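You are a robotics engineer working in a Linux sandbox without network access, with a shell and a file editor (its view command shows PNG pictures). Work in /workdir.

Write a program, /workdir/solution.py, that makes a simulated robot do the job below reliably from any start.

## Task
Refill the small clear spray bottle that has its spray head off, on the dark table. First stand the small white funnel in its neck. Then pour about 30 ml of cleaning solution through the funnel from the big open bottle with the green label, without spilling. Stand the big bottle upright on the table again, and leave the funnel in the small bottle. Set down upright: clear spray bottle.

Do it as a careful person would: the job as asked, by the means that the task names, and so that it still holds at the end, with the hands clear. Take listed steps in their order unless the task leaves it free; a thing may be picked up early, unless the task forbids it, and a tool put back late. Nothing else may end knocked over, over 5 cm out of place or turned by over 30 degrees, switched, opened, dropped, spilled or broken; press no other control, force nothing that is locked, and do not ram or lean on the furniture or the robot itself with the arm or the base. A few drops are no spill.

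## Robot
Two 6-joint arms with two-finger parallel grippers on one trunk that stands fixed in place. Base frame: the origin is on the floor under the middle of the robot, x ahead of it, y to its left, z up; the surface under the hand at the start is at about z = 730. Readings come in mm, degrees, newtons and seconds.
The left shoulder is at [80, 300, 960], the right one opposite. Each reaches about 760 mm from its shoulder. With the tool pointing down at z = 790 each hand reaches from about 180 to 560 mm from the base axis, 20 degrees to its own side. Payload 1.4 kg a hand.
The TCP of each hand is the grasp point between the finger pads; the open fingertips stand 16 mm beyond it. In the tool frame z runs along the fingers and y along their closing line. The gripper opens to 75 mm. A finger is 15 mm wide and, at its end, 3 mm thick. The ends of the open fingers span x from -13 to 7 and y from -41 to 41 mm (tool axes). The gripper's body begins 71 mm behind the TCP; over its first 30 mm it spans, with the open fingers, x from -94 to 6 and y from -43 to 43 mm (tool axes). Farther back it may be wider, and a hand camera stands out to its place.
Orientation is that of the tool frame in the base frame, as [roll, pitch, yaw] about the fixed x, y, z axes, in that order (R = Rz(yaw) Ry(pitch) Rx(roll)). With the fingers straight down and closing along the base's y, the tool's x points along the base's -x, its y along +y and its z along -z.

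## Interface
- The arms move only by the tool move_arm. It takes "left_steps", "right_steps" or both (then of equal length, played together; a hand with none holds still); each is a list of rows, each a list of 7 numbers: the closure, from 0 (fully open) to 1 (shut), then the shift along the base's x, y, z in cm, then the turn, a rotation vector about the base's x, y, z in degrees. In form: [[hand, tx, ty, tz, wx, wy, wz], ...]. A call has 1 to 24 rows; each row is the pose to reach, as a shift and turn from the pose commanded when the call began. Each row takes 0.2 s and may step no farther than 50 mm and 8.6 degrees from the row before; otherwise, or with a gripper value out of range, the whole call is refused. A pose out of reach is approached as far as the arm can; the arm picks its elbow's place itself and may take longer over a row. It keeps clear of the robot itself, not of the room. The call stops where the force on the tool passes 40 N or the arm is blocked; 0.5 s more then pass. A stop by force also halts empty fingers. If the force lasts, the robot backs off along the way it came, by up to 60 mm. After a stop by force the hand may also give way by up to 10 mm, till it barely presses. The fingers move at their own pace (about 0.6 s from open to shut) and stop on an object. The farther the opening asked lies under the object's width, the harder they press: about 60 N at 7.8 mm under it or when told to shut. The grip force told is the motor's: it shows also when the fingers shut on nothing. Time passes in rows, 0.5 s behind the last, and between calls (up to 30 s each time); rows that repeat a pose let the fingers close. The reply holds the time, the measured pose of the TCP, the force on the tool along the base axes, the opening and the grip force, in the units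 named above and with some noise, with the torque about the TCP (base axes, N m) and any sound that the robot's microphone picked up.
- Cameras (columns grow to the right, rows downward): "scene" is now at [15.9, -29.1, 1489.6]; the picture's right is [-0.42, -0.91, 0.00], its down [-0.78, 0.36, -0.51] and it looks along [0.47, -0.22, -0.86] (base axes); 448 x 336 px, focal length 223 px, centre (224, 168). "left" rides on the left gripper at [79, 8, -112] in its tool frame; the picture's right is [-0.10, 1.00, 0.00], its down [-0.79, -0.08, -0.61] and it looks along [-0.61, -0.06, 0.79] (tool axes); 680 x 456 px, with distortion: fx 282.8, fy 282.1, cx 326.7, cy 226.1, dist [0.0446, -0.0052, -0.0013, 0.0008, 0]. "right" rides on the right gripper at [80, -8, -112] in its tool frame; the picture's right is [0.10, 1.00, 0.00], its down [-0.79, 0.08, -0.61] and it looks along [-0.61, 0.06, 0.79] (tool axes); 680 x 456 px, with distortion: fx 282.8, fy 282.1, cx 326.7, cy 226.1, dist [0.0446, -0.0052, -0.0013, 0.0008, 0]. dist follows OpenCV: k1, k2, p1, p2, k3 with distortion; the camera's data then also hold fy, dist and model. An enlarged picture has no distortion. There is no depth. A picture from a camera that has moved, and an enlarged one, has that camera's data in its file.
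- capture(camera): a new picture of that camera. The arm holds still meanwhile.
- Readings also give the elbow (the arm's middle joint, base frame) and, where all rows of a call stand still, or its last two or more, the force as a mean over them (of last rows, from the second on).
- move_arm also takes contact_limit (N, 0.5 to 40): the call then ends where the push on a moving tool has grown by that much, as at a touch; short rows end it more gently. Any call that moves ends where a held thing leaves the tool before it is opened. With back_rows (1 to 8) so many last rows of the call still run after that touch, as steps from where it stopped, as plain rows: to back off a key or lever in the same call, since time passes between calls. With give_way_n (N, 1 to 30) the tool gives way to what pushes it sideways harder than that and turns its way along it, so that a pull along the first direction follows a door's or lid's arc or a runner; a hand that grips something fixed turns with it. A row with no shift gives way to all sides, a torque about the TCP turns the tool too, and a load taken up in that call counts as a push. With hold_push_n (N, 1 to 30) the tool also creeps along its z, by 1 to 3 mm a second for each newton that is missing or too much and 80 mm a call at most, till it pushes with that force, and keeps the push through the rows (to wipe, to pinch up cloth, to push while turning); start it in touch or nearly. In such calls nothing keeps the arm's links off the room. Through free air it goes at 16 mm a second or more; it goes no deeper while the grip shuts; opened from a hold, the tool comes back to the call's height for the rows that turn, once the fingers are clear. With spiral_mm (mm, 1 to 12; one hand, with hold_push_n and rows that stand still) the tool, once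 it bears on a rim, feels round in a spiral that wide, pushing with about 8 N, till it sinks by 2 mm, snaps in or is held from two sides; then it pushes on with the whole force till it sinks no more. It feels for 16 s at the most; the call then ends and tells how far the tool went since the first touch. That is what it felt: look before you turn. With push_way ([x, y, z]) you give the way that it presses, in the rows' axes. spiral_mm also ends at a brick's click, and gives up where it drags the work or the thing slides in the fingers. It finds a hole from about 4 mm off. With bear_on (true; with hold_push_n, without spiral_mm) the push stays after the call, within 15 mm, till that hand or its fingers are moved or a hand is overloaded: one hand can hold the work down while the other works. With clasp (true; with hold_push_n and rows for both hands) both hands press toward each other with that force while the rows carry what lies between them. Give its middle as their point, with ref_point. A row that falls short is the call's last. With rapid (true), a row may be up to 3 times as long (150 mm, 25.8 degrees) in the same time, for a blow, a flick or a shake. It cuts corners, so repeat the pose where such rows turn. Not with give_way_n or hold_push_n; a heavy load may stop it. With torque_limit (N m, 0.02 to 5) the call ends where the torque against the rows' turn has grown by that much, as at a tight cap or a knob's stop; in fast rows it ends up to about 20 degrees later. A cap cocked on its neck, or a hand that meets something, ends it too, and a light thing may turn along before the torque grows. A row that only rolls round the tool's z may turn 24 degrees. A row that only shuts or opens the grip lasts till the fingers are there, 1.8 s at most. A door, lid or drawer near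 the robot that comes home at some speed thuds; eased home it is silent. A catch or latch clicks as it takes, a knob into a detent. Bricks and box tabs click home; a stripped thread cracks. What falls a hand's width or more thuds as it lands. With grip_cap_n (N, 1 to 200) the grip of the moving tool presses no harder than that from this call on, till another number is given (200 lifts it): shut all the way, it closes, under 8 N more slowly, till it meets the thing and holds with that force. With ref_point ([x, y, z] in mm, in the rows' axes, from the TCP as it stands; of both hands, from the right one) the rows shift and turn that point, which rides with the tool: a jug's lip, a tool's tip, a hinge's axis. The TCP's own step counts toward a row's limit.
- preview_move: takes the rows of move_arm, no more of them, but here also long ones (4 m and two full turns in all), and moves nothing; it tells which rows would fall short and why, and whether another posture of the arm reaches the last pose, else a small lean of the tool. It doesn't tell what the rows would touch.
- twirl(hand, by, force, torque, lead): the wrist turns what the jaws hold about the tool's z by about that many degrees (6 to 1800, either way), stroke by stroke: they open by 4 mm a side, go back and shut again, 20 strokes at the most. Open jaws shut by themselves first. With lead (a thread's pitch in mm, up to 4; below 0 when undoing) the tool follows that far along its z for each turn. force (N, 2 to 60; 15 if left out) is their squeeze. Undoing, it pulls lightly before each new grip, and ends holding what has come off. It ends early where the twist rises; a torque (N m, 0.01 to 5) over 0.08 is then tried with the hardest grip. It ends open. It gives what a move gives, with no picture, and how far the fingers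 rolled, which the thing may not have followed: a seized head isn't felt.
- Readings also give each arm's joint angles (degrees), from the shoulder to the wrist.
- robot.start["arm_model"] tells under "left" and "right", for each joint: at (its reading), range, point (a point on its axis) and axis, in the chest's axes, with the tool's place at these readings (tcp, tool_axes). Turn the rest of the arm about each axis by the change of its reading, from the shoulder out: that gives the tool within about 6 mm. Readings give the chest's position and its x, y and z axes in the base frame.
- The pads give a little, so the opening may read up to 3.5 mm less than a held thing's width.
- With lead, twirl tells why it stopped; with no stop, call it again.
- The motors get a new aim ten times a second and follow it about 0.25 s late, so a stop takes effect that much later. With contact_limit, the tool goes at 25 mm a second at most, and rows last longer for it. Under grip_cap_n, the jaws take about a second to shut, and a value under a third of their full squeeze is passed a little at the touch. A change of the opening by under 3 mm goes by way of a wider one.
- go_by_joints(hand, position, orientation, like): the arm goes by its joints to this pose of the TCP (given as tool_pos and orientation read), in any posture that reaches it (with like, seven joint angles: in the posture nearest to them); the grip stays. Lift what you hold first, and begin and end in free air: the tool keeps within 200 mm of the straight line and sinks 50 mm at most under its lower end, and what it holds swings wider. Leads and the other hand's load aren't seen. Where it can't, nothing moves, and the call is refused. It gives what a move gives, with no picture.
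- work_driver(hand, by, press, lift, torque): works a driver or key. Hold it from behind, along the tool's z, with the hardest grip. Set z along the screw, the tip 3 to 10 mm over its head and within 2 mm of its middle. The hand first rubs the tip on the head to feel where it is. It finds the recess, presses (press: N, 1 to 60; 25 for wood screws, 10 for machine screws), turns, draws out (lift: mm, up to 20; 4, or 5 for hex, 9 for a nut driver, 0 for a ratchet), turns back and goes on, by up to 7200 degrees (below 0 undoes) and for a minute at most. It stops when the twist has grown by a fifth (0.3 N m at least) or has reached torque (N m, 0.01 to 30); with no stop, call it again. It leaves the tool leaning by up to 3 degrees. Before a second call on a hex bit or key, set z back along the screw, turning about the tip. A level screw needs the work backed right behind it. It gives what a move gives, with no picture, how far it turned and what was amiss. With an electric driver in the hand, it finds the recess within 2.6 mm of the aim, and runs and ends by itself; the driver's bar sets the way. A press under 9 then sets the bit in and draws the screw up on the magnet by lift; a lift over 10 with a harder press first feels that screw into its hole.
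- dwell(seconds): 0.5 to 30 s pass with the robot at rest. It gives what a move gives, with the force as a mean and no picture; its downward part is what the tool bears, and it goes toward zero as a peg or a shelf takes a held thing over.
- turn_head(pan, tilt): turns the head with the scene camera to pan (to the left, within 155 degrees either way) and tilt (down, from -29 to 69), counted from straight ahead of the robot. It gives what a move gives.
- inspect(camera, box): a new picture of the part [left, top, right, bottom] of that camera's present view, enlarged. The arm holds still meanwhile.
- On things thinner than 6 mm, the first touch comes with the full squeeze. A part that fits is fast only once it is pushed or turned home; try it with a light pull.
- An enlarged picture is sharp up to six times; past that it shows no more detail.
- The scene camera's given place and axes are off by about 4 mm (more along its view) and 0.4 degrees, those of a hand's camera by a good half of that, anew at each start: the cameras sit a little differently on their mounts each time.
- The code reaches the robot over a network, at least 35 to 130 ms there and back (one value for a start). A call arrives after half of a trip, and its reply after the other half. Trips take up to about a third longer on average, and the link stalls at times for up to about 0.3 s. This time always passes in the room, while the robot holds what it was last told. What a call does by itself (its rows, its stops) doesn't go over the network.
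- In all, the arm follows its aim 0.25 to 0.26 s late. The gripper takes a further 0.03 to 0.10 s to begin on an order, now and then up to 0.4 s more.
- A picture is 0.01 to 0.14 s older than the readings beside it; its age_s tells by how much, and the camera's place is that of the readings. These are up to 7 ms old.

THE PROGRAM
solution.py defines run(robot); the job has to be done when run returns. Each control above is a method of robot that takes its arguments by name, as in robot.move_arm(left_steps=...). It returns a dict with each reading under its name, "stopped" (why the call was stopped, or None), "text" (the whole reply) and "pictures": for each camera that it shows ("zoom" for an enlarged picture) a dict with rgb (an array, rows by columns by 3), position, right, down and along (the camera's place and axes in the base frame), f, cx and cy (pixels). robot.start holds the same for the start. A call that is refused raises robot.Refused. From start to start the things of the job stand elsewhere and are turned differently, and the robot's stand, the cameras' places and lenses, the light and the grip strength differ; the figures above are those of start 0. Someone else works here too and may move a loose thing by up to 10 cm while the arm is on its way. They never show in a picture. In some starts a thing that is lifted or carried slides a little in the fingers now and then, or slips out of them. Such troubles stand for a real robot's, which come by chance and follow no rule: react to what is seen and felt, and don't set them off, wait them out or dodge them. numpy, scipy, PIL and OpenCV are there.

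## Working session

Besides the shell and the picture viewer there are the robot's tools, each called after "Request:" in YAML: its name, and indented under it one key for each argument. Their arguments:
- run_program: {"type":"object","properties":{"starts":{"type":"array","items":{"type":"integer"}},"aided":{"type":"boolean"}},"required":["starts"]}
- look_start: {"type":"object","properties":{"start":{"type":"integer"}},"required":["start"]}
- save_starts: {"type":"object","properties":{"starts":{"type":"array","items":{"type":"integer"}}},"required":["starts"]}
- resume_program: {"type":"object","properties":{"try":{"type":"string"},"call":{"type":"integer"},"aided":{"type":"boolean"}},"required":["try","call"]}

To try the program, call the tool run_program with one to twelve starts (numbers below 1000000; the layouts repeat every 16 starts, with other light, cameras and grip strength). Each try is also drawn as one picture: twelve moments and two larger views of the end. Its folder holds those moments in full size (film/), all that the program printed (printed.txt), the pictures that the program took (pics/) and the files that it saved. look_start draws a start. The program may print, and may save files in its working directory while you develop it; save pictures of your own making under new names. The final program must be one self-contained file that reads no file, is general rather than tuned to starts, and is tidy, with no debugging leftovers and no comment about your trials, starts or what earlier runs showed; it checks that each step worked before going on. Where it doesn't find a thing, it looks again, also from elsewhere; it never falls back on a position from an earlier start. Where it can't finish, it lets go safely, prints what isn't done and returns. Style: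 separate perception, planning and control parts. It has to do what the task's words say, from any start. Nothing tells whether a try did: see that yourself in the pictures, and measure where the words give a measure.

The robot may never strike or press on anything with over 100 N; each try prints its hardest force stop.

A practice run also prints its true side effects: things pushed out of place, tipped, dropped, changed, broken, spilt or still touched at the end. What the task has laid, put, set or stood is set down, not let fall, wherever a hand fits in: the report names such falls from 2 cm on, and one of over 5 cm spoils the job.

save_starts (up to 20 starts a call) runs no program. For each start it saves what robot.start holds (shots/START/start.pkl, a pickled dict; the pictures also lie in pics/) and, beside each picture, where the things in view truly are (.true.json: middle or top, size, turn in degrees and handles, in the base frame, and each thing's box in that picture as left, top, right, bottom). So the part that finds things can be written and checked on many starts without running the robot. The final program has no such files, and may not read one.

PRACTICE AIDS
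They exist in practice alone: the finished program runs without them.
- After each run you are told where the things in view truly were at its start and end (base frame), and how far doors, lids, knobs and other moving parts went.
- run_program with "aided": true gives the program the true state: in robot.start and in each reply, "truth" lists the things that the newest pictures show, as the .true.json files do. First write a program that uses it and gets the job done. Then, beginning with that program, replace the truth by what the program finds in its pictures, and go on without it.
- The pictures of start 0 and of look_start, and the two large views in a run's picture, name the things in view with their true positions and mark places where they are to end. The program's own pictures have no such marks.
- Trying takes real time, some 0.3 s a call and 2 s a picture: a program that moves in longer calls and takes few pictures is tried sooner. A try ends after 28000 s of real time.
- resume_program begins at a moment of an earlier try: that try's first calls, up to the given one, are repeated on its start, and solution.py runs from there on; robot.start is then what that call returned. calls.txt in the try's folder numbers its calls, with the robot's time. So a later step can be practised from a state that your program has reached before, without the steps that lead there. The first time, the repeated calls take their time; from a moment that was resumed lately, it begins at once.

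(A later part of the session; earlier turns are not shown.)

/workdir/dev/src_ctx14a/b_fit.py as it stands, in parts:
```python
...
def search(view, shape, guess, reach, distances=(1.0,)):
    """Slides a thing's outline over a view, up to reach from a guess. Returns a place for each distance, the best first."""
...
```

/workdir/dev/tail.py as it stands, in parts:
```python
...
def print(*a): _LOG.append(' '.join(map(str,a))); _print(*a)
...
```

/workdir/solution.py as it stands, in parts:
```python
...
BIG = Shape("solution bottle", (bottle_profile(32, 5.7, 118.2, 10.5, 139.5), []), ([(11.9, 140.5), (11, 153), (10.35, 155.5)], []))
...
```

View /workdir/dev/m.png

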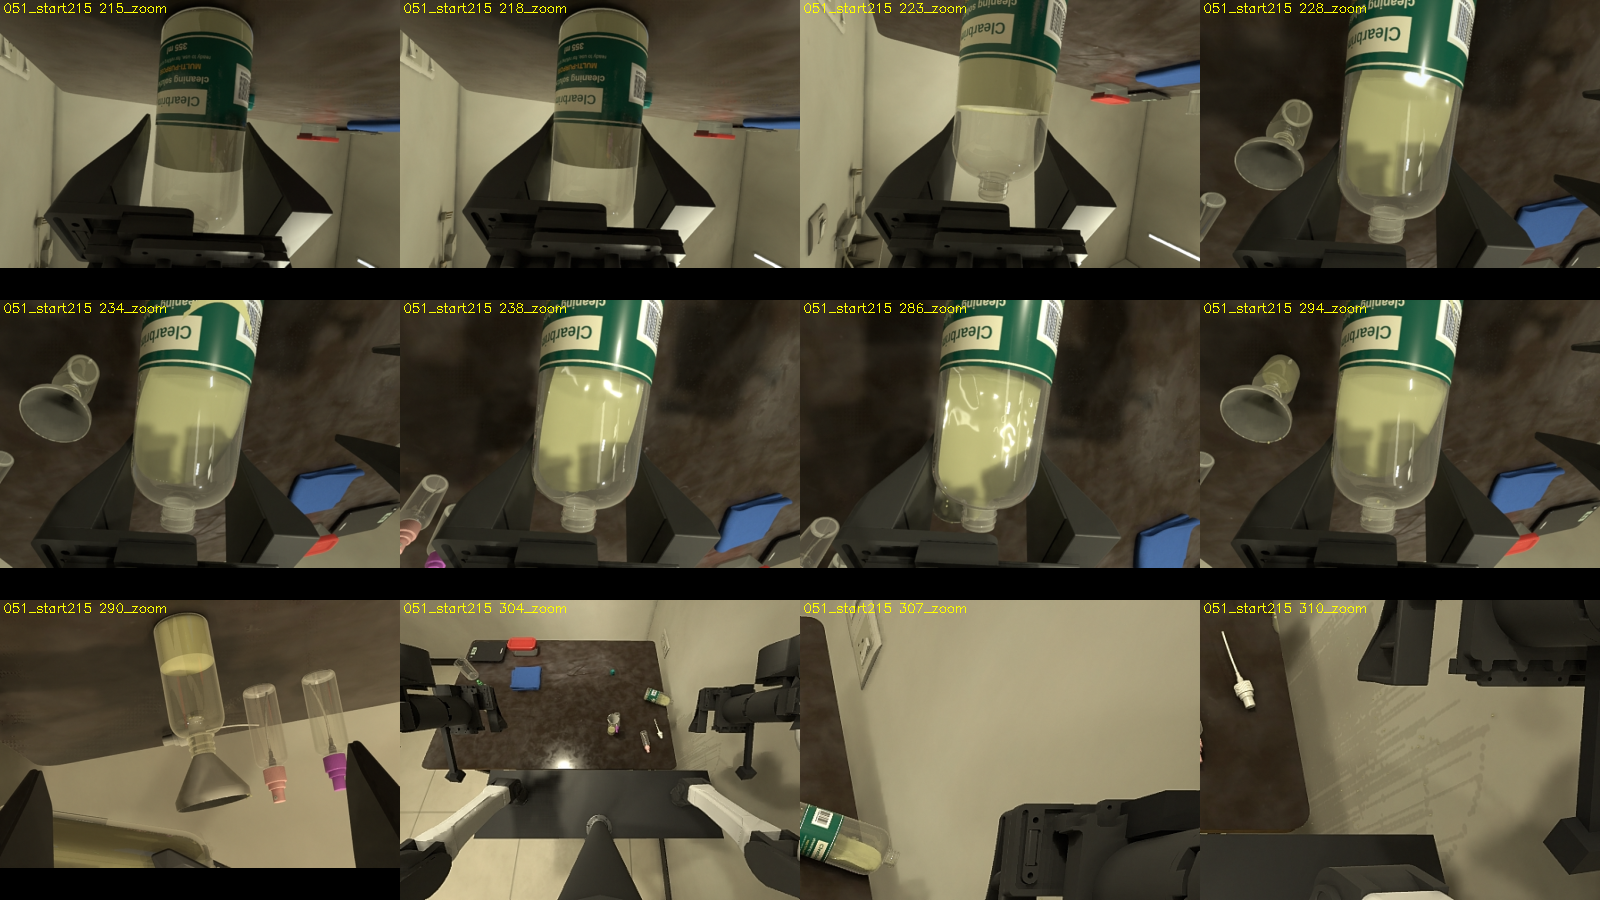

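```bash
cd /workdir; cat dev/tail.py; cat dev/x71.py; cat dev/t64.py | head -40; grep -n "^BIG\b\|^BIG =" -A8 src/b_fit.py
```

```text
# ---- dev instrumentation ----
import pickle as _pk, time as _time, traceback as _tb, json as _json
np.set_printoptions(suppress=True,precision=1,linewidth=200)
_EXTRA=[]; _FITS=[]; _CALLS=[]; _TRUTH={}; _NOW=[0.0]; _VIEWS=[]
def _pack(view):
    if not hasattr(view,'_id'):
        view._id=len(_VIEWS)
        _VIEWS.append(dict(jpg=cv2.imencode('.jpg',view.rgb[:,:,::-1].astype('u1'),[cv2.IMWRITE_JPEG_QUALITY,96,cv2.IMWRITE_JPEG_SAMPLING_FACTOR,cv2.IMWRITE_JPEG_SAMPLING_FACTOR_444])[1],p=view.frame.p,R=view.frame.R,f=view.f,centre=view.centre,call=len(_CALLS),t=_NOW[0],cam=_CALLS[-1][1].get('camera') if _CALLS else None))
    _VIEWS[view._id]['hidden']=cv2.imencode('.png',view.hidden)[1]
    return view._id
_fit=fit
def fit(view,shape,start,prior,*a,**k):
    r=_fit(view,shape,start,prior,*a,**k)
    _FITS.append(dict(view=_pack(view),hidden=cv2.imencode('.png',view.hidden)[1],shape=shape.name,tips=getattr(shape,'points',None),start=(start.foot,start.axis),prior=(prior.foot,prior.axis),a=a,k=k,foot=r.place.foot,axis=r.place.axis,seen=r.seen,match=r.match,truth=dict(_TRUTH)))
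    return r
_masked=Rig.masked
def _z(self,*a,**k):
    v=_masked(self,*a,**k); _pack(v); return v
Rig.masked=_z
class _Proxy:
    def __init__(s,r): s._r=r; s.start=r.start; s.Refused=r.Refused; s._see(r.start)
    def _see(s,r):
        _NOW[0]=r.get('t',_NOW[0])
        for t in r.get('truth',[]): _TRUTH[t['name']]=t
    def __getattr__(s,n):
        def call(**k):
            r=getattr(s._r,n)(**k); s._see(r)
            _CALLS.append((n,k,{a:b for a,b in r.items() if a!='pictures'}))
            extra=[l for l in r['text'].split('\n') if not l.startswith(('left_','right_','chest','head','t:','taken')) and 'joints allow' not in l and 'times; it has' not in l]
            if extra or r['stopped']: print('   [%d %s]'%(len(_CALLS),n),r['stopped'],extra)
            return r
        return call
_LOG=[]; _print=print
def print(*a): _LOG.append(' '.join(map(str,a))); _print(*a)
def dbg(*a): _LOG.append(' '.join(map(str,['%5.1f #%d f%d v%d'%(_NOW[0],len(_CALLS),len(_FITS),len(_VIEWS))]+[round(float(x),2) if isinstance(x,(float,np.floating)) else x for x in a])))
def truth(n):
    t=_TRUTH.get({'F':'small white funnel','S':'white-topped spray bottle','B':'solution bottle'}[n]); return t and {k:v for k,v in t.items() if k not in('name','size')}
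def _tr(n):
    t=truth(n); return '' if not t else '%s%s t%d'%(n,[int(x) for x in t['centre']],t['tilt'])
def _wrap(cls,name,after):
    f=getattr(cls,name)
    def g(self,*a,**k):
        r=f(self,*a,**k); after(self,r,*a,**k); return r
    setattr(cls,name,g)
def _pl(p): return '%s %s'%(p.foot,np.degrees(p.axis[:2]))
def _sm(): return 's%.2f m%.2f'%(_FITS[-1]['seen'],max(f['match'] for f in _FITS[-3:]))+(' (rigid %.2f cone %.2f body %.2f)'%tuple(f['match'] for f in _FITS[-3:]) if "bottle's body" in _FITS[-1]['shape'] else '')
_K={'funnel':'F','solution bottle':'B'}
_wrap(Job,'survey',lambda s,r: dbg('survey',[(a.name,b.foot[:2].round().tolist()) for a,b in s.scene.things]))
_wrap(Camera,'sight',lambda s,r,shape,*a: dbg('sight',s.name,shape.name,_pl(r),_sm(),_tr(_K.get(shape.name,'S'))))
_wrap(Hand,"check_load",lambda s,r,*a,**k: dbg('held',s.load.held.at(57 if s.load.shape is FUNNEL else 78),np.degrees(s.load.held.axis),_sm(),'open',s.opening,s.grip_force,'| at',r.at(s.load.shape.height/2),'t%.1f'%angle_between(r.axis,UP),_tr(_K[s.load.shape.name])))
_wrap(Job,"funnel_and_bottle",lambda s,r,*a,**k: dbg('tip',upright_frame(r[1].place,94).into(r[0].foot),'a%.1f'%(upright_frame(r[1].place,94).into(r[0].foot)@unit(np.cross(a[0].pose.R[:,1],UP))),'small',_pl(r[1].place),_sm(),_tr('S')))
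_wrap(Hand,'go',lambda s,r,pose,*a,**k: np.linalg.norm(s.pose.p-pose.p)>7 and dbg('   go err',s.pose.p-pose.p,turn_vector(s.pose.R@pose.R.T)))
_wrap(Gauge,'level',lambda s,r,v: dbg('level',r,_tr('B')))
_wrap(Job,'bring_to_funnel',lambda s,r,h,p: dbg('rim',r.p,np.degrees(r.R[:2,2]),_tr('F'),'centre-rim',h.load_place().at(78)-r.p))
_wrap(HandCamera,'calibrate',lambda s,r: dbg('calibrate',s.calibrated,s.mount.p,_sm()))
_wrap(Job,'travel',lambda s,r,h,q: dbg('travel',h.side,h.pose.p,'lag',h.joints-q))
def _how(c):
    if not isinstance(c,Choice): return c
    return '%.0f %s'%(c.score,str(c.how if not isinstance(c.how,tuple) else c.how[2:] or c.how).replace('np.int64',''))
_wrap(Job,'plan',lambda s,r,f,*a: dbg('plan',r and [_how(c) for c in r]))
_wrap(Job,'move_origin',lambda s,r,l,m: dbg('move origin','%.0f'%m.score,m.how))
class _Replay:
    """Serves the first calls from an earlier try's log (for resume_program)."""
    def __init__(s,r,run,n):
        import glob
        d='/workdir/runs/'+run; L=_pk.load(open(d+'/log.pkl','rb'))
        def pic(f): p=_json.load(open(f[:-4]+'.json')); p['rgb']=cv2.imread(f)[:,:,::-1]; return p
        s._r=r; s.Refused=r.Refused; s.start=dict(L['start'],pictures={c:pic(d+'/pics/000_%s.png'%c) for c in('left','right','scene')})
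        s._calls=L['calls'][:n]; s._pics=sorted(glob.glob(d+'/pics/*_zoom.png')); s._pic=pic; s._aims={}
    def __getattr__(s,n):
        if not s._calls: return getattr(s._r,n)
        def call(**k):
            name,kk,r=s._calls.pop(0); assert name==n,(name,n,len(s._calls)); r=dict(r,pictures={})
            if n=='inspect': r['pictures']['zoom']=s._pic(s._pics.pop(0))
            for side,h in _RIG[0].hands.items():
                a=s._aims.setdefault(side,h.aim)
                if side+'_steps' in kk:
                    row=kk[side+'_steps'][-1]; s._aims[side]=Pose(a.p+10*np.array(row[1:4]),turn(row[4:])@a.R)
                if not s._calls:
                    assert n=='inspect'
                    print('replayed; aim off by',np.linalg.norm(h.aim.p-s._aims[side].p).round(2)); h.aim=s._aims[side]
            return r
        return call
_RIG=[]; _wrap(Rig,'__init__',lambda s,r,*a: _RIG.append(s))
def _resume(robot,run,n):
    """Starts afresh from the moment after call n of an earlier try (hands empty)."""
    d='/workdir/runs/'+run; L=_pk.load(open(d+'/log.pkl','rb'))
    def pic(f): p=_json.load(open(f[:-4]+'.json')); p['rgb']=cv2.imread(f)[:,:,::-1]; return p
    now=robot.start; robot.start=dict(L['start'],pictures={c:pic(d+'/pics/000_%s.png'%c) for c in('left','right','scene')})
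    init=Rig.__init__
    def again(s,r):
        init(s,r)
        for name,k,reply in L['calls'][:n]:
            if 'left_tool_pos' in reply: s.take(reply)
            for side,h in s.hands.items():
                if side+'_steps' in k:
                    row=k[side+'_steps'][-1]; h.aim=Pose(h.aim.p+10*np.array(row[1:4]),turn(row[4:])@h.aim.R); h.closure=row[0]
        s.take(now)
        for h in s.hands.values(): h.command=h.arm.solve([h.aim],h.joints)[0][0]; print('aim off',h.aim.p-h.pose.p)
    Rig.__init__=again
_run=run
def run(robot):
    t0=_time.time()
    if 'REPLAY' in globals(): robot=_Replay(robot,*REPLAY)
    if 'RESUME' in globals(): _resume(robot,*RESUME)
    try: _run(_Proxy(robot))
    except SystemError: pass
    except Exception: print(_tb.format_exc())
    _pk.dump(dict(extra=_EXTRA,fits=_FITS,views=_VIEWS,calls=_CALLS,truth=_TRUTH,start={a:b for a,b in robot.start.items() if a!='pictures'}),open('log.pkl','wb'))
    open('log.txt','w').write('\n'.join(_LOG)+'\n')
    print('real %.0f cpu %.0f'%(_time.time()-t0,_time.process_time()))
def _stop(self): self.poured=30
Job.fill=_stop
# true lip against the funnel's rim, and what the program believed, at the look before the flow begins
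exec(open('/workdir/dev/vis.py').read())
import re
for d in [d for a in sys.argv[1:] for d in sorted(glob.glob('/workdir/runs/'+a))]:
    if not os.path.exists(d+'/log.pkl'): continue
    L=pickle.load(open(d+'/log.pkl','rb')); T=open(d+'/log.txt').read().split('\n')
    lv=[i for i,l in enumerate(T) if ' level ' in l]
    if not lv: continue
    k=next((i for i in lv if float(T[i].split()[5])>3),None)
    if k is None: continue
    out=[]
    plan=[l for l in T[:k] if ' plan ' in l and 'Pour' in l][-1]; yaw,skew=map(float,re.search(r'Pour\(yaw=\(?(-?\d+)\)?, skew=(-?\d+)',plan).groups())
    side=re.search(r"\['(\w+)'",plan).group(1); grip=re.search(r'pitch=(\d+), height=(\d+)',plan).groups()
    rl=[l for l in T[:k] if ' rim [' in l][-1]; nums=lambda s:np.array(s.split(),float)
    rim,lean=[nums(x) for x in re.findall(r'\[([-\d. ]+)\]',rl)[:2]]
    way=heading(yaw); left=np.cross(UP,way)
    for i in (lv[max(lv.index(k)-1,0)],):
        f=L['fits'][int(T[i].split()[2][1:])-1]; tr=f['truth']; B=tr['solution bottle']; F=tr['small white funnel']
        ax=f['axis']; w=unit(ax*[1,1,0]); t=np.radians(B['tilt']); c=np.array(B['centre'])-np.array(F['centre'])-30*UP
        lip=c+78*(np.sin(t)*w+np.cos(t)*UP)+10.4*(np.cos(t)*w-np.sin(t)*UP)
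        down=unit(np.cross(ax,np.cross(ax,UP))); bel=f['foot']+156*ax+10.4*down-rim
        cb=f['foot']+78*ax-rim
        print('%s %5s yaw%4d skew%4d p%s h%3s tilt %d | true ahead %5.1f up %5.1f | believed ahead %5.1f up %5.1f | centre err ahead %5.1f left %5.1f up %5.1f | lean %s'%(d[-12:],side,yaw,skew,*grip,B['tilt'],lip@way,lip[2],bel@way,bel[2],(c-cb)@way,(c-cb)@left,(c-cb)[2],lean))
179:BIG = Shape("solution bottle", (bottle_profile(32, 5.7, 118.2, 10.5, 139.5), []), ([(11.9, 140.5), (11, 153), (10.35, 155.5)], []))
180-BIG_SIDES = Shape("solution bottle's sides", *BIG.parts, lowest=5.0)  # the foot is easily taken for the liquid's edge
181-LABEL = (15.5, 66.5)  # between these heights the solution bottle is green
182-CAPPED = Shape("capped bottle", (bottle_profile(16, 3, 69, 8.5, 78), [(15, 1.5)]), ([(10.5, 80), (10.5, 93), (5.5, 113)], []))
183-
184-
185-class Fingertips:
186-    """The outer edges of both fingers as the hand's own camera sees them, to be fitted like a shape."""
187-
```

```bash
cd /workdir; cat src/d_kin.py | sed -n 95,300p; grep -n "def fit_held" -A75 src/b_fit.py
```

```text
            p, R, pivots, axes = self.chain(joints[busy])
            error = np.c_[want_p[busy] - p, 200 * np.radians(turn_vector(want_R[busy] @ R.transpose(0, 2, 1)))]
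            miss[busy] = np.linalg.norm(error, axis=1)
            slopes = np.concatenate([np.cross(axes, p[:, None] - pivots), 200 * axes], 2)
            step = np.degrees(np.linalg.solve(slopes @ slopes.transpose(0, 2, 1) + 25 * np.eye(6), slopes @ error[..., None])[..., 0])
            step /= np.maximum(np.abs(step).max(1, keepdims=True) / 25, 1)
            joints[busy] = np.clip(joints[busy] + step, *self.limits.T)
        return joints, miss < 0.5

    def slack(self, joints):
        """How much farther the wrist could go before the elbow is straight."""
        shoulder, elbow, wrist = self.chain(joints)[2][:, 1:4].transpose(1, 0, 2)
        return np.linalg.norm([elbow - shoulder, wrist - elbow], axis=-1).sum(0) - np.linalg.norm(wrist - shoulder, axis=-1)

    def leeway(self, joints):
        """The room, in mm of the hand's way, before a joint's limit, a straight wrist or a straight elbow."""
        limits = self.limits + [[0, 0], [0, 0], [22, 0], [0, 0], [15, -15], [0, 0]]
        return np.minimum(2.5 * np.minimum(joints - limits[:, 0], limits[:, 1] - joints).min(-1), self.slack(joints) - LEAST_SLACK)

    def within_reach(self, pose, seed):
        """A pose, drawn a little toward the shoulder if it would stretch the arm too far."""
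        poses = [pose.shifted(distance * unit(self.pivots[1] - pose.p)) for distance in range(30)]
        joints, reached = self.solve(poses, seed)
        return poses[np.argmax(reached & (self.slack(joints) > LEAST_SLACK))]

    def balls(self, joints, tool_balls):
        """Centres and radii of balls that cover the hand, what it holds and the arm's links."""
        p, R, pivots, axes = self.chain(joints)
        wrist = p + R @ [-44, 0, -165]
        outward = unit(np.cross(axes[:, 3], pivots[:, 3] - wrist))
        outward *= np.sign(np.sum(outward * (pivots[:, 4] - wrist), 1))[:, None]
        links = [wrist + 35 * outward, wrist + 65 * outward]
        links += [pivots[:, 3] + part * (pivots[:, 2] - pivots[:, 3]) for part in np.linspace(0, 1, 6)]
        links += [pivots[:, 2] + part * (pivots[:, 1] - pivots[:, 2]) for part in (0.2, 0.4, 0.6)]
        centres = np.concatenate([p[:, None] + tool_balls[:, :3] @ R.transpose(0, 2, 1), np.stack(links, 1)], 1)
        return centres, np.r_[tool_balls[:, 3], 38, 38, 40, 38, 38, 38, 42, 48, 42, 36, 36]

    def body(self, joints, tool_balls):
        """The balls (x, y, z, radius) of all the postures together, without the small ones."""
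        centres, radii = self.balls(joints, tool_balls[(tool_balls[:, 3] > 10) | (tool_balls[:, 2] > 0)])
        return np.c_[centres.reshape(-1, 3), np.tile(radii, len(centres))]

    def gap_to_upper_arm(self, joints, points):
        pivots = self.chain(joints)[2]
        shoulder, bone = pivots[:, None, 1], pivots[:, None, 2] - pivots[:, None, 1]
        part = np.clip(np.sum((points - shoulder) * bone, -1) / np.sum(bone ** 2, -1), 0, 1)
        return np.minimum(np.linalg.norm(points - shoulder - part[..., None] * bone, axis=-1) - 40,
                          np.linalg.norm(points - self.base, axis=-1) - 65)


def room_border(table, robot_balls):
    """Where walls can't be: over the table, a little round it, and where the robot already is."""
    ring = circle(0, UP, 1, 12)[:, :2]
    beam = [(x, y) for x in (BEAM[0][0], BEAM[1][0]) for y in (BEAM[0][1], BEAM[1][1])]
    robot = robot_balls[:, None, :2] + (robot_balls[:, None, 3:] + 40) * ring
    return closed_hull(np.vstack([(table[:, None] + 70 * ring).reshape(-1, 2), beam, robot.reshape(-1, 2)]))


def gap_to_cylinder(side, over):
    return np.hypot(np.maximum(side, 0), np.maximum(over, 0)) + np.minimum(np.maximum(side, over), 0)


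def gap_to_things(things, points):
    gap = np.full(points.shape[:-1], 999.0)
    for shape, place in things:
        side = np.linalg.norm(points[..., :2] - place.at(shape.height / 2)[:2], axis=-1) - (0 if place.upright else 13)
        for radius, height in (profile.max(0) for profile, _ in shape.parts):
            gap = np.minimum(gap, gap_to_cylinder(side - radius, points[..., 2] - TABLE_Z - height))
    return gap


def gap_to_balls(balls, points):
    squares = np.sum(points ** 2, -1)[..., None] - 2 * points @ balls[:, :3].T + np.sum(balls[:, :3] ** 2, 1)
    return (np.sqrt(np.maximum(squares, 0)) - balls[:, 3]).min(-1)


@dataclass
class Space:
    """One arm, the balls that ride on its tool, and all that it has to keep clear of.

    The held thing may meet the table and the thing named as target, and the fingertips may graze the table.
    Shunned poses are those in which something has gone wrong; courses with less than the least gap don't count.
    """
    arm: Arm
    scene: Scene
    room: np.ndarray
    other_arm: np.ndarray
    hand: np.ndarray
    held: np.ndarray = None
    target: Shape = None
    shunned: tuple = ()
    least_gap: float = 6.0

    def gap_to_surroundings(self, scene, points):
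        gap = np.linalg.norm(np.maximum(np.maximum(BEAM[0] - points, points - BEAM[1]), 0), axis=-1)
        gap = np.minimum(gap, np.minimum(depth_inside(self.room, points[..., :2]), gap_to_things(scene.things, points)))
        gap = np.minimum(gap, gap_to_balls(np.vstack([MAST, self.other_arm + [0, 0, 0, 16]]), points))
        low = points[..., 2] < TABLE_Z + 110
        if low.any() and len(scene.litter):
            side = cKDTree(scene.litter).query(points[low][:, :2])[0] - 8
            gap[low] = np.minimum(gap[low], gap_to_cylinder(side, points[low][:, 2] - TABLE_Z - LITTER_HEIGHT))
        return gap

    def gap(self, joints):
        """The least clearance in each posture."""
        held = np.zeros((0, 4)) if self.held is None else self.held
        centres, radii = self.arm.balls(joints, np.vstack([held, self.hand]))
        load, links = centres[:, :len(held)], centres[:, len(held):]
        over_table = links[..., 2] - TABLE_Z
        over_table = np.where((radii[len(held):] < 6) & (over_table > 2.5), over_table + 22, over_table)
        gaps = np.c_[self.gap_to_surroundings(self.scene.without(self.target), load),
                     np.minimum(self.gap_to_surroundings(self.scene, links), over_table)]
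        riders = len(held) + len(self.hand)
        gaps[:, :riders] = np.minimum(gaps[:, :riders], self.arm.gap_to_upper_arm(joints, centres[:, :riders]))
        return (gaps - radii).min(1)

    def rate(self, courses):
        """For each course of poses its least clearance, or less where a joint is near its end; and the postures."""
        if not courses:
            return [], []
        joints, reached = self.arm.solve([pose for course in courses for pose in course])
        room = np.where(reached, self.arm.leeway(joints), 0).reshape(len(courses), -1).min(1)
        room, joints = np.where(room > 0, room, -np.inf), joints.reshape(len(courses), -1, 6)
        for index in np.flatnonzero(room > 0):
            room[index] = min(room[index], self.gap(joints[index]).min())
        return room, joints

    def failures(self, course):
        """How often something has gone wrong near a course."""
        return sum(any(pose.near(other, 60, 20) for pose in course) for other in self.shunned)


def straight(arm, poses, seed=None, step=15.0):
    """Joint angles along straight lines through poses, or None where the arm can't follow them."""
    dense = [poses[0]]
    for first, second in zip(poses, poses[1:]):
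        length = max(np.linalg.norm(second.p - first.p), 3 * np.linalg.norm(turn_vector(second.R @ first.R.T)))
        dense += [first.toward(second, part) for part in np.linspace(0, 1, int(length / step) + 2)[1:]]
    joints, reached = arm.solve(dense, seed)
    return joints if reached.all() and np.abs(np.diff(joints, axis=0)).max() < 25 else None


def joint_line(first, second):
    return np.linspace(first, second, int(np.abs(second - first).max() / 2.5) + 2)
311:def fit_held(view, shape, guess, shift_sd, tilt_sd, loose):
312-    """A sighting of a thing in the fingers. There the solution bottle's ends hardly show, but its label does."""
313-    if shape is not BIG:
314-        return fit(view, shape, guess, guess, shift_sd, tilt_sd, loose)
315-    for _ in range(2):
316-        sighting = fit(view, BIG_SIDES, guess, guess, shift_sd, tilt_sd, loose)
317-        slide = label_slide(view, sighting.place)
318-        guess = Place(sighting.place.at(slide), sighting.place.axis)
319-        if abs(slide) < 3:
320-            break
321-    return replace(sighting, place=guess)
322-
323-
324-def likeliest_hold(sightings, before, pads):
325-    """The best of some sightings of a held thing, which turns between the pads sooner than it shifts across them."""
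326-    def score(sighting):
327-        shift = sighting.place.at((pads - before.foot) @ before.axis) - before.foot
328-        in_sight = min(sighting.seen / max(sightings[0].seen, 1e-3), 1)
329-        return sighting.match * in_sight - 0.025 * np.linalg.norm(np.cross(shift, before.axis))
330-
331-    return max(sightings, key=score)
332-
333-
334-def judged(view, shape, sighting):
335-    """A sighting whose match allows for a funnel that leans in the neck, but not for one that is missing."""
336-    if shape is not READY:
337-        return sighting
338-    bottle, funnel = fit_apart(view, sighting.place)
339-    match = max(sighting.match, (bottle.match + funnel.match) / 2)
340-    return replace(sighting, match=min(match, funnel.match + 0.2) if funnel.seen > 0.25 else match)
341-
342-
343-def fit(view, shape, start, prior, shift_sd, tilt_sd, loose=2.5):
344-    """Moves a thing's outline from start onto the edges of a view, held weakly to a prior place."""
345-    place = start
346-    stiffness = 1 / np.r_[np.broadcast_to(shift_sd, 3), np.radians([tilt_sd] * 3)] ** 2
347-    scale = view.scale(start.at(shape.height / 2))
348-    seen = match = 0.0
349-    for width in np.r_[np.geomspace(max(loose * scale, 1.5), 1.0, 9), 0.8, 0.8]:
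350-        points, normals = shape.outline(view, place)
351-        pixels = view.project(points)
352-        keep = view.sees(pixels)
353-        seen = keep.mean()
354-        if keep.sum() < 15:
355-            return Sighting(place, seen, 0.0)
356-        points, normals, pixels = points[keep], normals[keep], pixels[keep]
357-        offsets, strength = edges_along(view, pixels, normals, width)
358-        likely = strength * np.exp(-0.5 * (offsets / width) ** 2)
359-        chosen = np.argmax(likely, 1)[:, None]
360-        miss = np.take_along_axis(offsets, chosen, 1)[:, 0]
361-        weight = np.take_along_axis(likely, chosen, 1)[:, 0]
362-        match = float(np.mean(np.max(np.minimum(2 * strength, 1) * (np.abs(offsets) < max(1.0, 0.35 * scale)), 1)))
363-        local = view.frame.into(points)
364-        pull = np.c_[normals, -np.sum(normals * local[:, :2], 1) / local[:, 2]] * (view.f / local[:, 2:])
365-        pull = pull @ view.frame.R.T
366-        middle = place.at(shape.height / 2)
367-        jacobian = np.c_[pull, np.cross(points - middle, pull)]
368-        weight = weight / (1.5 * width) ** 2
369-        back = np.r_[prior.at(shape.height / 2) - middle, np.cross(place.axis, prior.axis)]
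370-        step = np.linalg.solve((jacobian.T * weight) @ jacobian + np.diag(stiffness),
371-                               jacobian.T @ (weight * miss) + stiffness * back)
372-        axis = turn(np.degrees(step[3:])) @ place.axis
373-        place = Place(middle + step[:3] - axis * shape.height / 2, axis)
374-    return Sighting(place, float(seen), match)
375-
376-
377-def edges_along(view, pixels, normals, width):
378-    """Edges on lines through pixels along normals: their offsets and strengths (0 between edges)."""
379-    blur = 0.8 if width < 3 else 1.6
380-    steps = np.arange(-np.ceil(2.5 * width) - 2, np.ceil(2.5 * width) + 3)
381-    sideways = normals[:, ::-1] * [1, -1]
382-    lines = pixels[:, None] + steps[:, None] * normals[:, None]
383-    tones = sum(sample(view.tones(blur), lines + side * sideways[:, None]) for side in (-1.5, 0, 1.5)) / 3
384-    strength, step = edge_strength(tones, np.gradient(tones, axis=1), blur + 0.4)
385-    step = step * np.exp(tones[..., 0])
386-    before, here, after = step[:, :-2], step[:, 1:-1], step[:, 2:]
```

```bash
cd /workdir; cat > dev/t80.py <<'E'
# grip height on the big bottle (mm above its foot) and swing, over each hold of the logged runs
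import glob,re,sys,os,numpy as np
for d in [d for a in sys.argv[1:] for d in sorted(glob.glob('/workdir/runs/'+a))]:
    if not os.path.exists(d+'/log.txt'): continue
    seq=[];last=None
    for l in open(d+'/log.txt'):
        if ' held ' in l and ' open 6' in l or (' held ' in l and 'B[' in l):
            v=[np.array(x.split(),float) for x in re.findall(r'\[([-\d. ]+)\]',l)[:2]]
            p,a=v[0],np.radians(v[1]); h=78-p@a; sw=np.degrees(np.arctan2(-a[2],-a[0])); off=p-(p@a)*a
            op=float(re.search(r'open ([\d.]+)',l).group(1))
            cur=(h,sw)
            if last is None or abs(h-last[0])>4 or abs(sw-last[1])>5:
                seq.append('%s: h%.0f s%.0f d%.0f o%.0f'%(l.split()[0],h,sw,off[2],op)); last=cur
        elif 'left the tool' in l and 'Trouble' in l: seq.append('DROP'); last=None
        elif ' survey ' in l: last=None
    if len(seq)>1: print(d[-12:],' | '.join(seq))
E
python3 dev/t80.py '03[4-9]*' '04*' | cut -c1-260; ls runs | grep -c "^03[4-9]\|^04"
```

```text
/034_start85 154.2: h74 s27 d0 o62 | 197.6: h74 s33 d1 o62
/034_start94 138.9: h67 s27 d2 o62 | 208.0: h73 s29 d0 o61
/034_start95 140.3: h98 s25 d1 o63 | DROP
035_start105 231.6: h77 s27 d-2 o63 | 297.1: h77 s33 d-3 o61
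035_start107 135.7: h99 s27 d-3 o63 | 159.6: h99 s35 d-5 o62 | 210.7: h99 s44 d-5 o62
035_start108 113.4: h75 s22 d1 o63 | 127.4: h79 s24 d2 o62 | 194.0: h78 s31 d2 o61
036_start123 485.9: h98 s26 d0 o63 | 500.9: h99 s43 d-1 o62 | 509.1: h99 s48 d-0 o62 | 564.7: h100 s59 d-0 o62
037_start124 194.5: h75 s23 d1 o62 | 200.3: h63 s24 d2 o62 | DROP
038_start130 140.3: h105 s16 d-2 o63 | 154.8: h105 s35 d-0 o62
038_start131 130.3: h73 s27 d-1 o62 | DROP | 184.7: h77 s26 d-3 o62 | DROP | 248.8: h74 s27 d1 o63
038_start134 140.6: h74 s30 d-0 o62 | 164.0: h69 s37 d-5 o61 | 211.1: h74 s35 d-4 o61 | 216.7: h70 s38 d-5 o61 | 284.3: h74 s36 d-4 o61 | 290.1: h70 s38 d-5 o61 | 315.8: h76 s36 d-1 o61 | 393.0: h73 s34 d-0 o61 | 399.3: h78 s34 d3 o61
039_start137 191.7: h76 s28 d-4 o62 | 209.9: h112 s23 d-8 o61 | 251.1: h111 s29 d-8 o61
039_start138 126.2: h72 s27 d-1 o63 | 241.2: h73 s28 d-2 o63
039_start141 126.6: h75 s24 d1 o61 | 132.8: h80 s27 d2 o61 | 201.0: h84 s30 d3 o61
039_start142 124.2: h76 s26 d0 o61 | 137.8: h83 s33 d1 o62 | 183.1: h83 s39 d-0 o62
039_start143 249.2: h99 s24 d1 o62 | 265.4: h102 s41 d-1 o61
040_start146 195.7: h104 s13 d4 o63 | 223.0: h104 s22 d-3 o62 | 280.3: h103 s31 d-4 o61
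040_start147 141.6: h72 s26 d2 o62 | 173.2: h75 s31 d5 o62 | 212.4: h73 s26 d1 o62
040_start151 154.1: h70 s35 d-1 o63 | 174.4: h71 s45 d-3 o61 | 242.0: h78 s47 d-3 o61
044_start178 209.3: h102 s19 d4 o62 | 231.4: h103 s27 d4 o62
044_start180 108.7: h84 s18 d-0 o63 | 171.8: h85 s23 d-2 o62
044_start188 92.0: h74 s26 d3 o62 | DROP
044_start191 97.7: h100 s23 d1 o62 | 125.5: h97 s28 d-2 o62
049_start195 103.1: h73 s26 d2 o63 | 121.2: h72 s31 d-0 o62 | 183.0: h77 s37 d3 o61
049_start198 99.8: h97 s30 d2 o63 | 115.4: h99 s45 d-0 o62 | 133.1: h103 s51 d-1 o62 | 193.0: h98 s48 d-0 o62
049_start201 164.4: h71 s28 d-1 o63 | 213.5: h72 s23 d2 o63
049_start205 108.7: h73 s25 d3 o61 | 123.1: h76 s31 d1 o61 | 170.6: h87 s31 d4 o62 | 174.0: h101 s28 d6 o62
049_start207 99.5: h100 s23 d2 o62 | 124.2: h97 s29 d-2 o62 | 162.5: h100 s23 d2 o62
96
```

```bash
cd /workdir
cat > /tmp/stub.py <<'E'
def run(robot):
    r = robot.inspect(camera="scene", box=[250, 40, 390, 145])
    for t in r.get("truth", []):
        if "bottle" in t["name"]: print(t["name"], t["centre"], t.get("tilt"))
E
cp solution.py dev/final_ctx14.py; cp /tmp/stub.py solution.py; grep -h " held " runs/049_*/log.txt | grep "B\[" | awk '{for(i=1;i<=NF;i++) if($i=="open") print int($(i+2))}' | sort -n | uniq -c | tr '\n' ';'
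```

```text
      1 42;     19 43;      6 44;     19 45;     50 46;     49 47;     20 48;     15 49;      9 50;     22 51;     53 52;     27 53;     13 54;
```

Request:
resume_program:
  try: "051_start219"
  call: 87
  aided: true

```text
start 219: the program ran to its end; ended at 106 s after 1 calls; force stops 0; side effects: solution bottle is still touched; picture: runs/052_start219/film.png
truly, at the start (base frame, mm): small white funnel middle [588.0, 36.0, 760.0], turned -113.0 degrees; white-topped spray bottle middle [564.0, -82.0, 777.0], turned -1.0 degrees; solution bottle middle [753.0, -231.0, 808.0], turned 94.0 degrees; dark table top [600.0, 242.0, 730.0], turned 180.0 degrees; blue spray button middle [470.0, 600.0, 837.0], slid to -0.0 (shut 0.0, open 5.0); blue spray head middle [470.0, 600.0, 805.0], turned 0.0 degrees; blue-topped spray bottle middle [470.0, 600.0, 776.0], turned 0.0 degrees; pink spray button middle [625.0, -231.0, 837.0], slid to -0.0 (shut 0.0, open 5.0); white spray button middle [522.0, -310.0, 740.0], slid to -0.0 (shut 0.0, open 5.0)
truly, at the end (base frame, mm): small white funnel middle [564.0, -82.0, 828.0], turned -106.0 degrees; white-topped spray bottle middle [564.0, -82.0, 777.0], turned -1.0 degrees; solution bottle middle [753.0, -231.0, 808.0], turned 94.0 degrees; dark table top [600.0, 242.0, 730.0], turned 180.0 degrees; purple spray button middle [682.0, -223.0, 837.0], slid to -0.0 (shut 0.0, open 5.0); purple spray head middle [682.0, -223.0, 805.0], turned -30.0 degrees; purple-topped spray bottle middle [682.0, -223.0, 776.0], turned -30.0 degrees; dip tube of the purple head middle [678.0, -225.0, 756.0], turned to -0.1 degrees (shut -32.0, open 32.0); pink spray button middle [625.0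, -231.0, 837.0], slid to -0.0 (shut 0.0, open 5.0); pink spray head middle [625.0, -231.0, 805.0], turned -140.0 degrees; pink-topped spray bottle middle [625.0, -231.0, 776.0], turned -140.0 degrees; dip tube of the pink head middle [628.0, -230.0, 756.0], turned to -0.1 degrees (shut -32.0, open 32.0); dip tube of the white head middle [601.0, -286.0, 741.0], turned to -0.1 degrees (shut -32.0, open 32.0); white spray head middle [552.0, -302.0, 740.0], turned 104.0 degrees; white spray button middle [522.0, -310.0, 740.0], slid to -0.0 (shut 0.0, open 5.0)
truly, parts that move: blue spray button slides from 0 (shut) to 5 (open) mm: -0 at the start, -0 to -0 on the way, -0 at the end; pink spray button slides from 0 (shut) to 5 (open) mm: -0 at the start, -0 to -0 on the way, -0 at the end; white spray button slides from 0 (shut) to 5 (open) mm: -0 at the start, -0 to -0 on the way, -0 at the end; flip lid of the solution bottle turns from 0 (shut) to 150 (open) degrees: -0 at the start, -0 to -0 on the way, -0 at the end; purple spray button slides from 0 (shut) to 5 (open) mm: -0 at the start, -0 to -0 on the way, -0 at the end; dip tube of the pink head turns from -32 (shut) to 32 (open) degrees: -0.1 at the start, -0.1 to -0.1 on the way, -0.1 at the end; dip tube of the purple head turns from -32 (shut) to 32 (open) degrees: -0.1 at the start, -0.1 to -0.1 on the way, -0.1 at the end; dip tube of the white head turns from -32 (shut) to 32 (open) degrees: -0.1 at the start, -0.1 to -0.1 on the way, -0.1 at the end
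white-topped spray bottle [564.0, -82.0, 777.0] 0
solution bottle [753.0, -231.0, 808.0] 0
purple-topped spray bottle [682.0, -223.0, 776.0] 0
pink-topped spray bottle [625.0, -231.0, 776.0] 0
flip lid of the solution bottle [750.0, -80.0, 750.0] None
```

Request:
resume_program:
  try: "051_start219"
  call: 91
  aided: true

```text
start 219: the program ran to its end; ended at 115 s after 1 calls; force stops 0; side effects: solution bottle tipped; purple sprayer tipped; pink sprayer tipped; spilled 94 ml or g; pink sprayer was pushed out of place; purple sprayer was pushed out of place; picture: runs/053_start219/film.png
truly, at the start (base frame, mm): small white funnel middle [588.0, 36.0, 760.0], turned -113.0 degrees; white-topped spray bottle middle [564.0, -82.0, 777.0], turned -1.0 degrees; solution bottle middle [753.0, -231.0, 808.0], turned 94.0 degrees; dark table top [600.0, 242.0, 730.0], turned 180.0 degrees; blue spray button middle [470.0, 600.0, 837.0], slid to -0.0 (shut 0.0, open 5.0); blue spray head middle [470.0, 600.0, 805.0], turned 0.0 degrees; blue-topped spray bottle middle [470.0, 600.0, 776.0], turned 0.0 degrees; pink spray button middle [625.0, -231.0, 837.0], slid to -0.0 (shut 0.0, open 5.0); white spray button middle [522.0, -310.0, 740.0], slid to -0.0 (shut 0.0, open 5.0)
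truly, at the end (base frame, mm): small white funnel middle [564.0, -82.0, 828.0], turned -106.0 degrees; white-topped spray bottle middle [564.0, -82.0, 777.0], turned -1.0 degrees; solution bottle middle [621.0, -300.0, 761.0], turned 138.0 degrees; flip lid of the solution bottle middle [750.0, -80.0, 750.0], turned to -0.0 degrees (shut 0.0, open 150.0); dip tube of the purple head middle [685.0, -72.0, 750.0], turned to -0.3 degrees (shut -32.0, open 32.0); dip tube of the white head middle [600.0, -282.0, 737.0], turned to 0.4 degrees (shut -32.0, open 32.0); purple-topped spray bottle middle [664.0, -68.0, 746.0], turned 77.0 degrees; teal cap middle [750.0, -80.0, 740.0], turned 180.0 degrees; dip tube of the pink head middle [520.0, -154.0, 749.0], turned to -0.3 degrees (shut -32.0, open 32.0); white spray head middle [552.0, -301.0, 740.0], turned 105.0 degrees; pink-topped spray bottle middle [502.0, -163.0, 746.0], turned 121.0 degrees; white spray button middle [522.0, -310.0, 741.0], slid to -0.0 (shut 0.0, open 5.0); pink spray head middle [477.0, -178.0, 746.0], turned 121.0 degrees; pink spray button middle [450.0, -195.0, 746.0], slid to -0.0 (shut 0.0, open 5.0)
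truly, parts that move: blue spray button slides from 0 (shut) to 5 (open) mm: -0 at the start, -0 to -0 on the way, -0 at the end; pink spray button slides from 0 (shut) to 5 (open) mm: -0 at the start, -0 to -0 on the way, -0 at the end; white spray button slides from 0 (shut) to 5 (open) mm: -0 at the start, -0 to -0 on the way, -0 at the end; purple spray button slides from 0 (shut) to 5 (open) mm: -0 at the start, -0 to -0 on the way, -0 at the end; dip tube of the purple head turns from -32 (shut) to 32 (open) degrees: -0.1 at the start, -0.3 to -0.1 on the way, -0.3 at the end; dip tube of the pink head turns from -32 (shut) to 32 (open) degrees: -0.1 at the start, -0.4 to -0 on the way, -0.3 at the end; flip lid of the solution bottle turns from 0 (shut) to 150 (open) degrees: -0 at the start, -0 to -0 on the way, -0 at the end; dip tube of the white head turns from -32 (shut) to 32 (open) degrees: -0.1 at the start, -0.1 to 0.4 on the way, 0.4 at the end
white-topped spray bottle [564.0, -82.0, 777.0] 0
solution bottle [621.0, -300.0, 761.0] 90
flip lid of the solution bottle [750.0, -80.0, 750.0] None
purple-topped spray bottle [664.0, -68.0, 746.0] 90
pink-topped spray bottle [504.0, -167.0, 746.0] 90
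```

```bash
cd /workdir; cp dev/final_ctx14.py solution.py; sed -n 1,95p src/d_kin.py; cat dev/t12.py; cat dev/vis.py | head -50
```

```text
# ======================================================================================
# Planning
# ======================================================================================

JOINTS = [0, 1, 3, 4, 5, 6]
FULL_OPENING = 75.0
LITTER_HEIGHT = 28.0
ROOMY = 28.0  # clearance beyond which more is no better
LEAST_SLACK = 7.0  # an arm that is stretched farther swings and overshoots
BEAM = (np.array([-75.0, -415.0, 820.0]), np.array([157.0, 415.0, 892.0]))
MAST = np.array([[-35.0, 0.0, z, 45.0] for z in range(900, 1500, 60)])

# A finger from its tip to its root: z, lowest x and thickness in the tool frame.
FINGER = np.array([[16, -7, 3], [4, -14, 5], [-10, -28, 8], [-24, -44, 13], [-40, -66, 19], [-54, -97, 24], [-70, -97, 24]], float)
FINGER_EDGE = 6.0


def hand_balls(opening):
    """Balls (x, y, z, radius) that cover the hand in the tool frame, the fingers first."""
    balls = []
    for z, low, thickness in (FINGER[1:] + FINGER[:-1]) / 2:
        radius = max(thickness / 2, 4) + 1.5
        for x in np.linspace(low + radius, FINGER_EDGE - radius, int((FINGER_EDGE - low) / radius / 1.8) + 1):
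            balls += [(x, side * (opening + thickness) / 2, z, radius) for side in (-1, 1)]
    balls += [(x, y, -82, 16) for x in (-83, -58, -33, -8) for y in (-30, 0, 30)]
    balls += [(-44, 0, -112, 31), (-44, 0, -140, 31), (-44, 0, -165, 36), (86, 0, -120, 26)]
    balls += [(x, 0, -120, 12) for x in (0, 20, 40, 60)]
    return np.array(balls, float)


def finger_hulls(opening):
    """Convex pieces of the fingers and of the gripper's front, in the tool frame."""
    hulls = [np.array([[x, y, z] for x in (-97, 6) for y in (-62, 62) for z in (-66, -92)], float)]
    for side in (-1, 1):
        for pair in zip(FINGER, FINGER[1:]):
            hulls.append(np.array([[x, side * (opening / 2 + y), z]
                                   for z, low, thickness in pair for x in (low, FINGER_EDGE) for y in (0, thickness)]))
    return hulls


def thing_balls(shape, place):
    """Balls that cover a round thing."""
    balls = []
    for part, _ in shape.parts:
        low, high = part[0, 1], part[-1, 1]
        for height in np.linspace(low + 4, high - 4, int((high - low) / 18) + 2):
            radius = np.interp(height, part[:, 1], part[:, 0])
            ring = shape.surface(place, [(radius - 5, height)], 8) if radius > 11 else [place.at(height)]
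            balls += [(*point, 6 if radius > 11 else radius) for point in ring]
    return np.array(balls)


class Arm:
    """Kinematics of one arm; every method takes many postures at once."""

    def __init__(self, start, side):
        self.side, model = side, start["arm_model"][side]
        chest = Pose(np.array(start["chest position"], float), np.array(start["chest axes"], float).T)
        self.zero = np.array(model["at"], float)[JOINTS]
        self.limits = np.array(model["range"], float)[JOINTS]
        self.pivots = chest.out(model["point"])[JOINTS]
        self.axes = unit(np.array(model["axis"], float)[JOINTS] @ chest.R.T)
        self.tool = Pose(chest.out(model["tcp"]), Rotation.from_matrix(chest.R @ np.array(model["tool_axes"]).T).as_matrix())
        self.base = self.pivots[0]

    def chain(self, joints):
        """The tool's origins and axes, and each joint's pivot and axis."""
        joints = np.atleast_2d(joints)
        R, shift = np.tile(np.eye(3), (len(joints), 1, 1)), np.zeros((len(joints), 3))
        pivots, axes = [], []
        for pivot, axis, angle in zip(self.pivots, self.axes, (joints - self.zero).T):
            pivots.append(R @ pivot + shift)
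            axes.append(R @ axis)
            R = R @ turn(angle[:, None] * axis)
            shift = pivots[-1] - R @ pivot
        return R @ self.tool.p + shift, R @ self.tool.R, np.stack(pivots, 1), np.stack(axes, 1)

    def poses(self, joints):
        return [Pose(p, R) for p, R in zip(*self.chain(joints)[:2])]

    def solve(self, poses, seed=None):
        """Joint angles for poses, and whether each pose is reached."""
        want_p, want_R = np.array([pose.p for pose in poses]), np.array([pose.R for pose in poses])
        joints = np.tile([0.0, 20.0, 100.0, 20.0, 90.0, 0.0] if seed is None else seed, (len(poses), 1))
        if seed is None:
            way = want_p + want_R @ [-44, 0, -165] - self.base
            joints[:, 0] = np.degrees(np.arctan2(way[:, 1], way[:, 0])) * self.axes[0, 2]
        miss = np.full(len(poses), np.inf)
        for _ in range(30):
            busy = miss > 0.01
            if not busy.any():
                break
            p, R, pivots, axes = self.chain(joints[busy])
exec(open('/workdir/dev/vis.py').read())
SC=pickle.load(open('/workdir/dev/scenes.pkl','rb')); EYE={'left':np.array([79,8,-112.]),'right':np.array([80,-8,-112.])}
def setup(n):
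    d=SC[n]; sc=Scene(d['table'],[(SH[a],Place(b,UP)) for a,b in d['things']],d['litter'])
    arms={s:Arm(d['start'],s) for s in EYE}; park={s:park_posture(arms[s]) for s in EYE}
    body={s:arms[s].body(park[s],hand_balls(75)) for s in EYE}; room=room_border(sc.table,np.vstack(list(body.values())))
    return sc,{s:Space(arms[s],sc,room,body[OTHER[s]],hand_balls(75)) for s in EYE},park
def g(c):
    h=c.how
    if not hasattr(h,'yaw'): return '%.0f(y%.0f)'%(c.score,h)
    return '%.0f(y%.0f %s)'%(c.score,h.yaw,'k%d'%h.skew if hasattr(h,'skew') else 'p%d h%d'%(h.pitch,h.height))
def report(sc,sp):
    t0=time.time(); p=plan_seating(sp,EYE)
    if p: o='%s %s %s'%(p[0],g(p[1]),g(p[2]))
    else:
        p=plan_funnel_shift(sp,EYE); o='SHIFT %s %s %.0f %s'%(p[0],g(p[1]),p[2].score,p[2].how) if p else 'NONE'
    t1=time.time(); sc2=sc.without(FUNNEL,SMALL).including(READY,sc.place_of(SMALL))
    p=plan_filling({s:replace(sp[s],scene=sc2) for s in EYE},EYE)
    if p:
        e=p[3].how[0].out(EYE[OTHER[p[0]]])-sc2.place_of(READY).at(40); o+=' | %s %s %s L%.0f az%.0f el%.0f d%.0f'%(p[0],g(p[1]),g(p[2]),p[3].score,yaw_of(e),90-angle_between(e,UP),np.linalg.norm(e))
    else: o+=' | NONE'
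    return o+' %.0fs %.0fs'%(t1-t0,time.time()-t1)
if __name__=='__main__':
  for n in [int(a) for a in sys.argv[1:]] or sorted(SC):
    sc,sp,park=setup(n); print(n,report(sc,sp),flush=True)
import json,pickle,glob,os,sys,time
exec(''.join(open(f).read() for f in sorted(glob.glob('/workdir/src/[a-y]_*.py'))))
np.set_printoptions(suppress=True,precision=2,linewidth=200)
def loadpic(f):
    p=json.load(open(f[:-4]+'.json')); p['rgb']=cv2.imread(f)[:,:,::-1]; return p
def draw(view,items,gain=1.6,label=''):
    im=np.clip(view.rgb[:,:,::-1]*gain,0,255).astype('u1').copy()
    im[view.hidden>0]=im[view.hidden>0]//2+np.uint8([40,0,0])
    for shape,place,col in items:
        P,N=shape.outline(view,place)
        for u in view.project(P):
            if np.abs(u).max()<3000: cv2.circle(im,(int(u[0]*16),int(u[1]*16)),14,col,-1,cv2.LINE_AA,4)
    cv2.putText(im,label,(3,14),0,0.5,(0,255,255),1)
    return im
def mont(ims,cols,w=600,out='/workdir/dev/m.png'):
    h=int(max(i.shape[0]*w/i.shape[1] for i in ims)); r=[]
    for i in ims:
        i=cv2.resize(i,(w,int(i.shape[0]*w/i.shape[1])),interpolation=cv2.INTER_AREA if i.shape[1]>w else cv2.INTER_CUBIC); r.append(np.pad(i,((0,h-i.shape[0]),(0,0),(0,0))))
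    while len(r)%cols: r.append(np.zeros_like(r[0]))
    cv2.imwrite(out,np.vstack([np.hstack(r[i:i+cols]) for i in range(0,len(r),cols)]))
SH={s.name:s for s in list(globals().values()) if isinstance(s,Shape)}
def loadlog(run):
    a=str(run).split(':'); d=glob.glob(f'/workdir/runs/{int(a[0]):03d}_start'+(a[1] if a[1:] else '*'))[0]; return pickle.load(open(d+'/log.pkl','rb'))
def getview(L,i,hidden=None):
    d=L['views'][i]; R=d['R']
    v=View(dict(rgb=cv2.imdecode(d['jpg'],1)[:,:,::-1],position=d['p'],right=R[:,0],down=R[:,1],along=R[:,2],f=d['f'],cx=d['centre'][0]+.5,cy=d['centre'][1]+.5))
    v.hidden=cv2.imdecode(d['hidden'] if hidden is None else hidden,0); return v
def fitshape(F):
    if F['shape']=='fingertips':
        s=Fingertips.__new__(Fingertips); s.points=F['tips']; s.place=Place(s.points.mean(0),UP); return s
    return SH[F['shape']]
def showfits(L,idx,gain=1.5):
    ims=[]
    for i in idx:
        F=L['fits'][i]; v=getview(L,F['view'],F['hidden'])
        ims.append(draw(v,[(fitshape(F),Place(F['foot'],F['axis']),(0,0,255))],gain,'f%d v%d t%.0f seen %.2f match %.2f'%(i,F['view'],L['views'][F['view']]['t'],F['seen'],F['match'])))
    return ims
```

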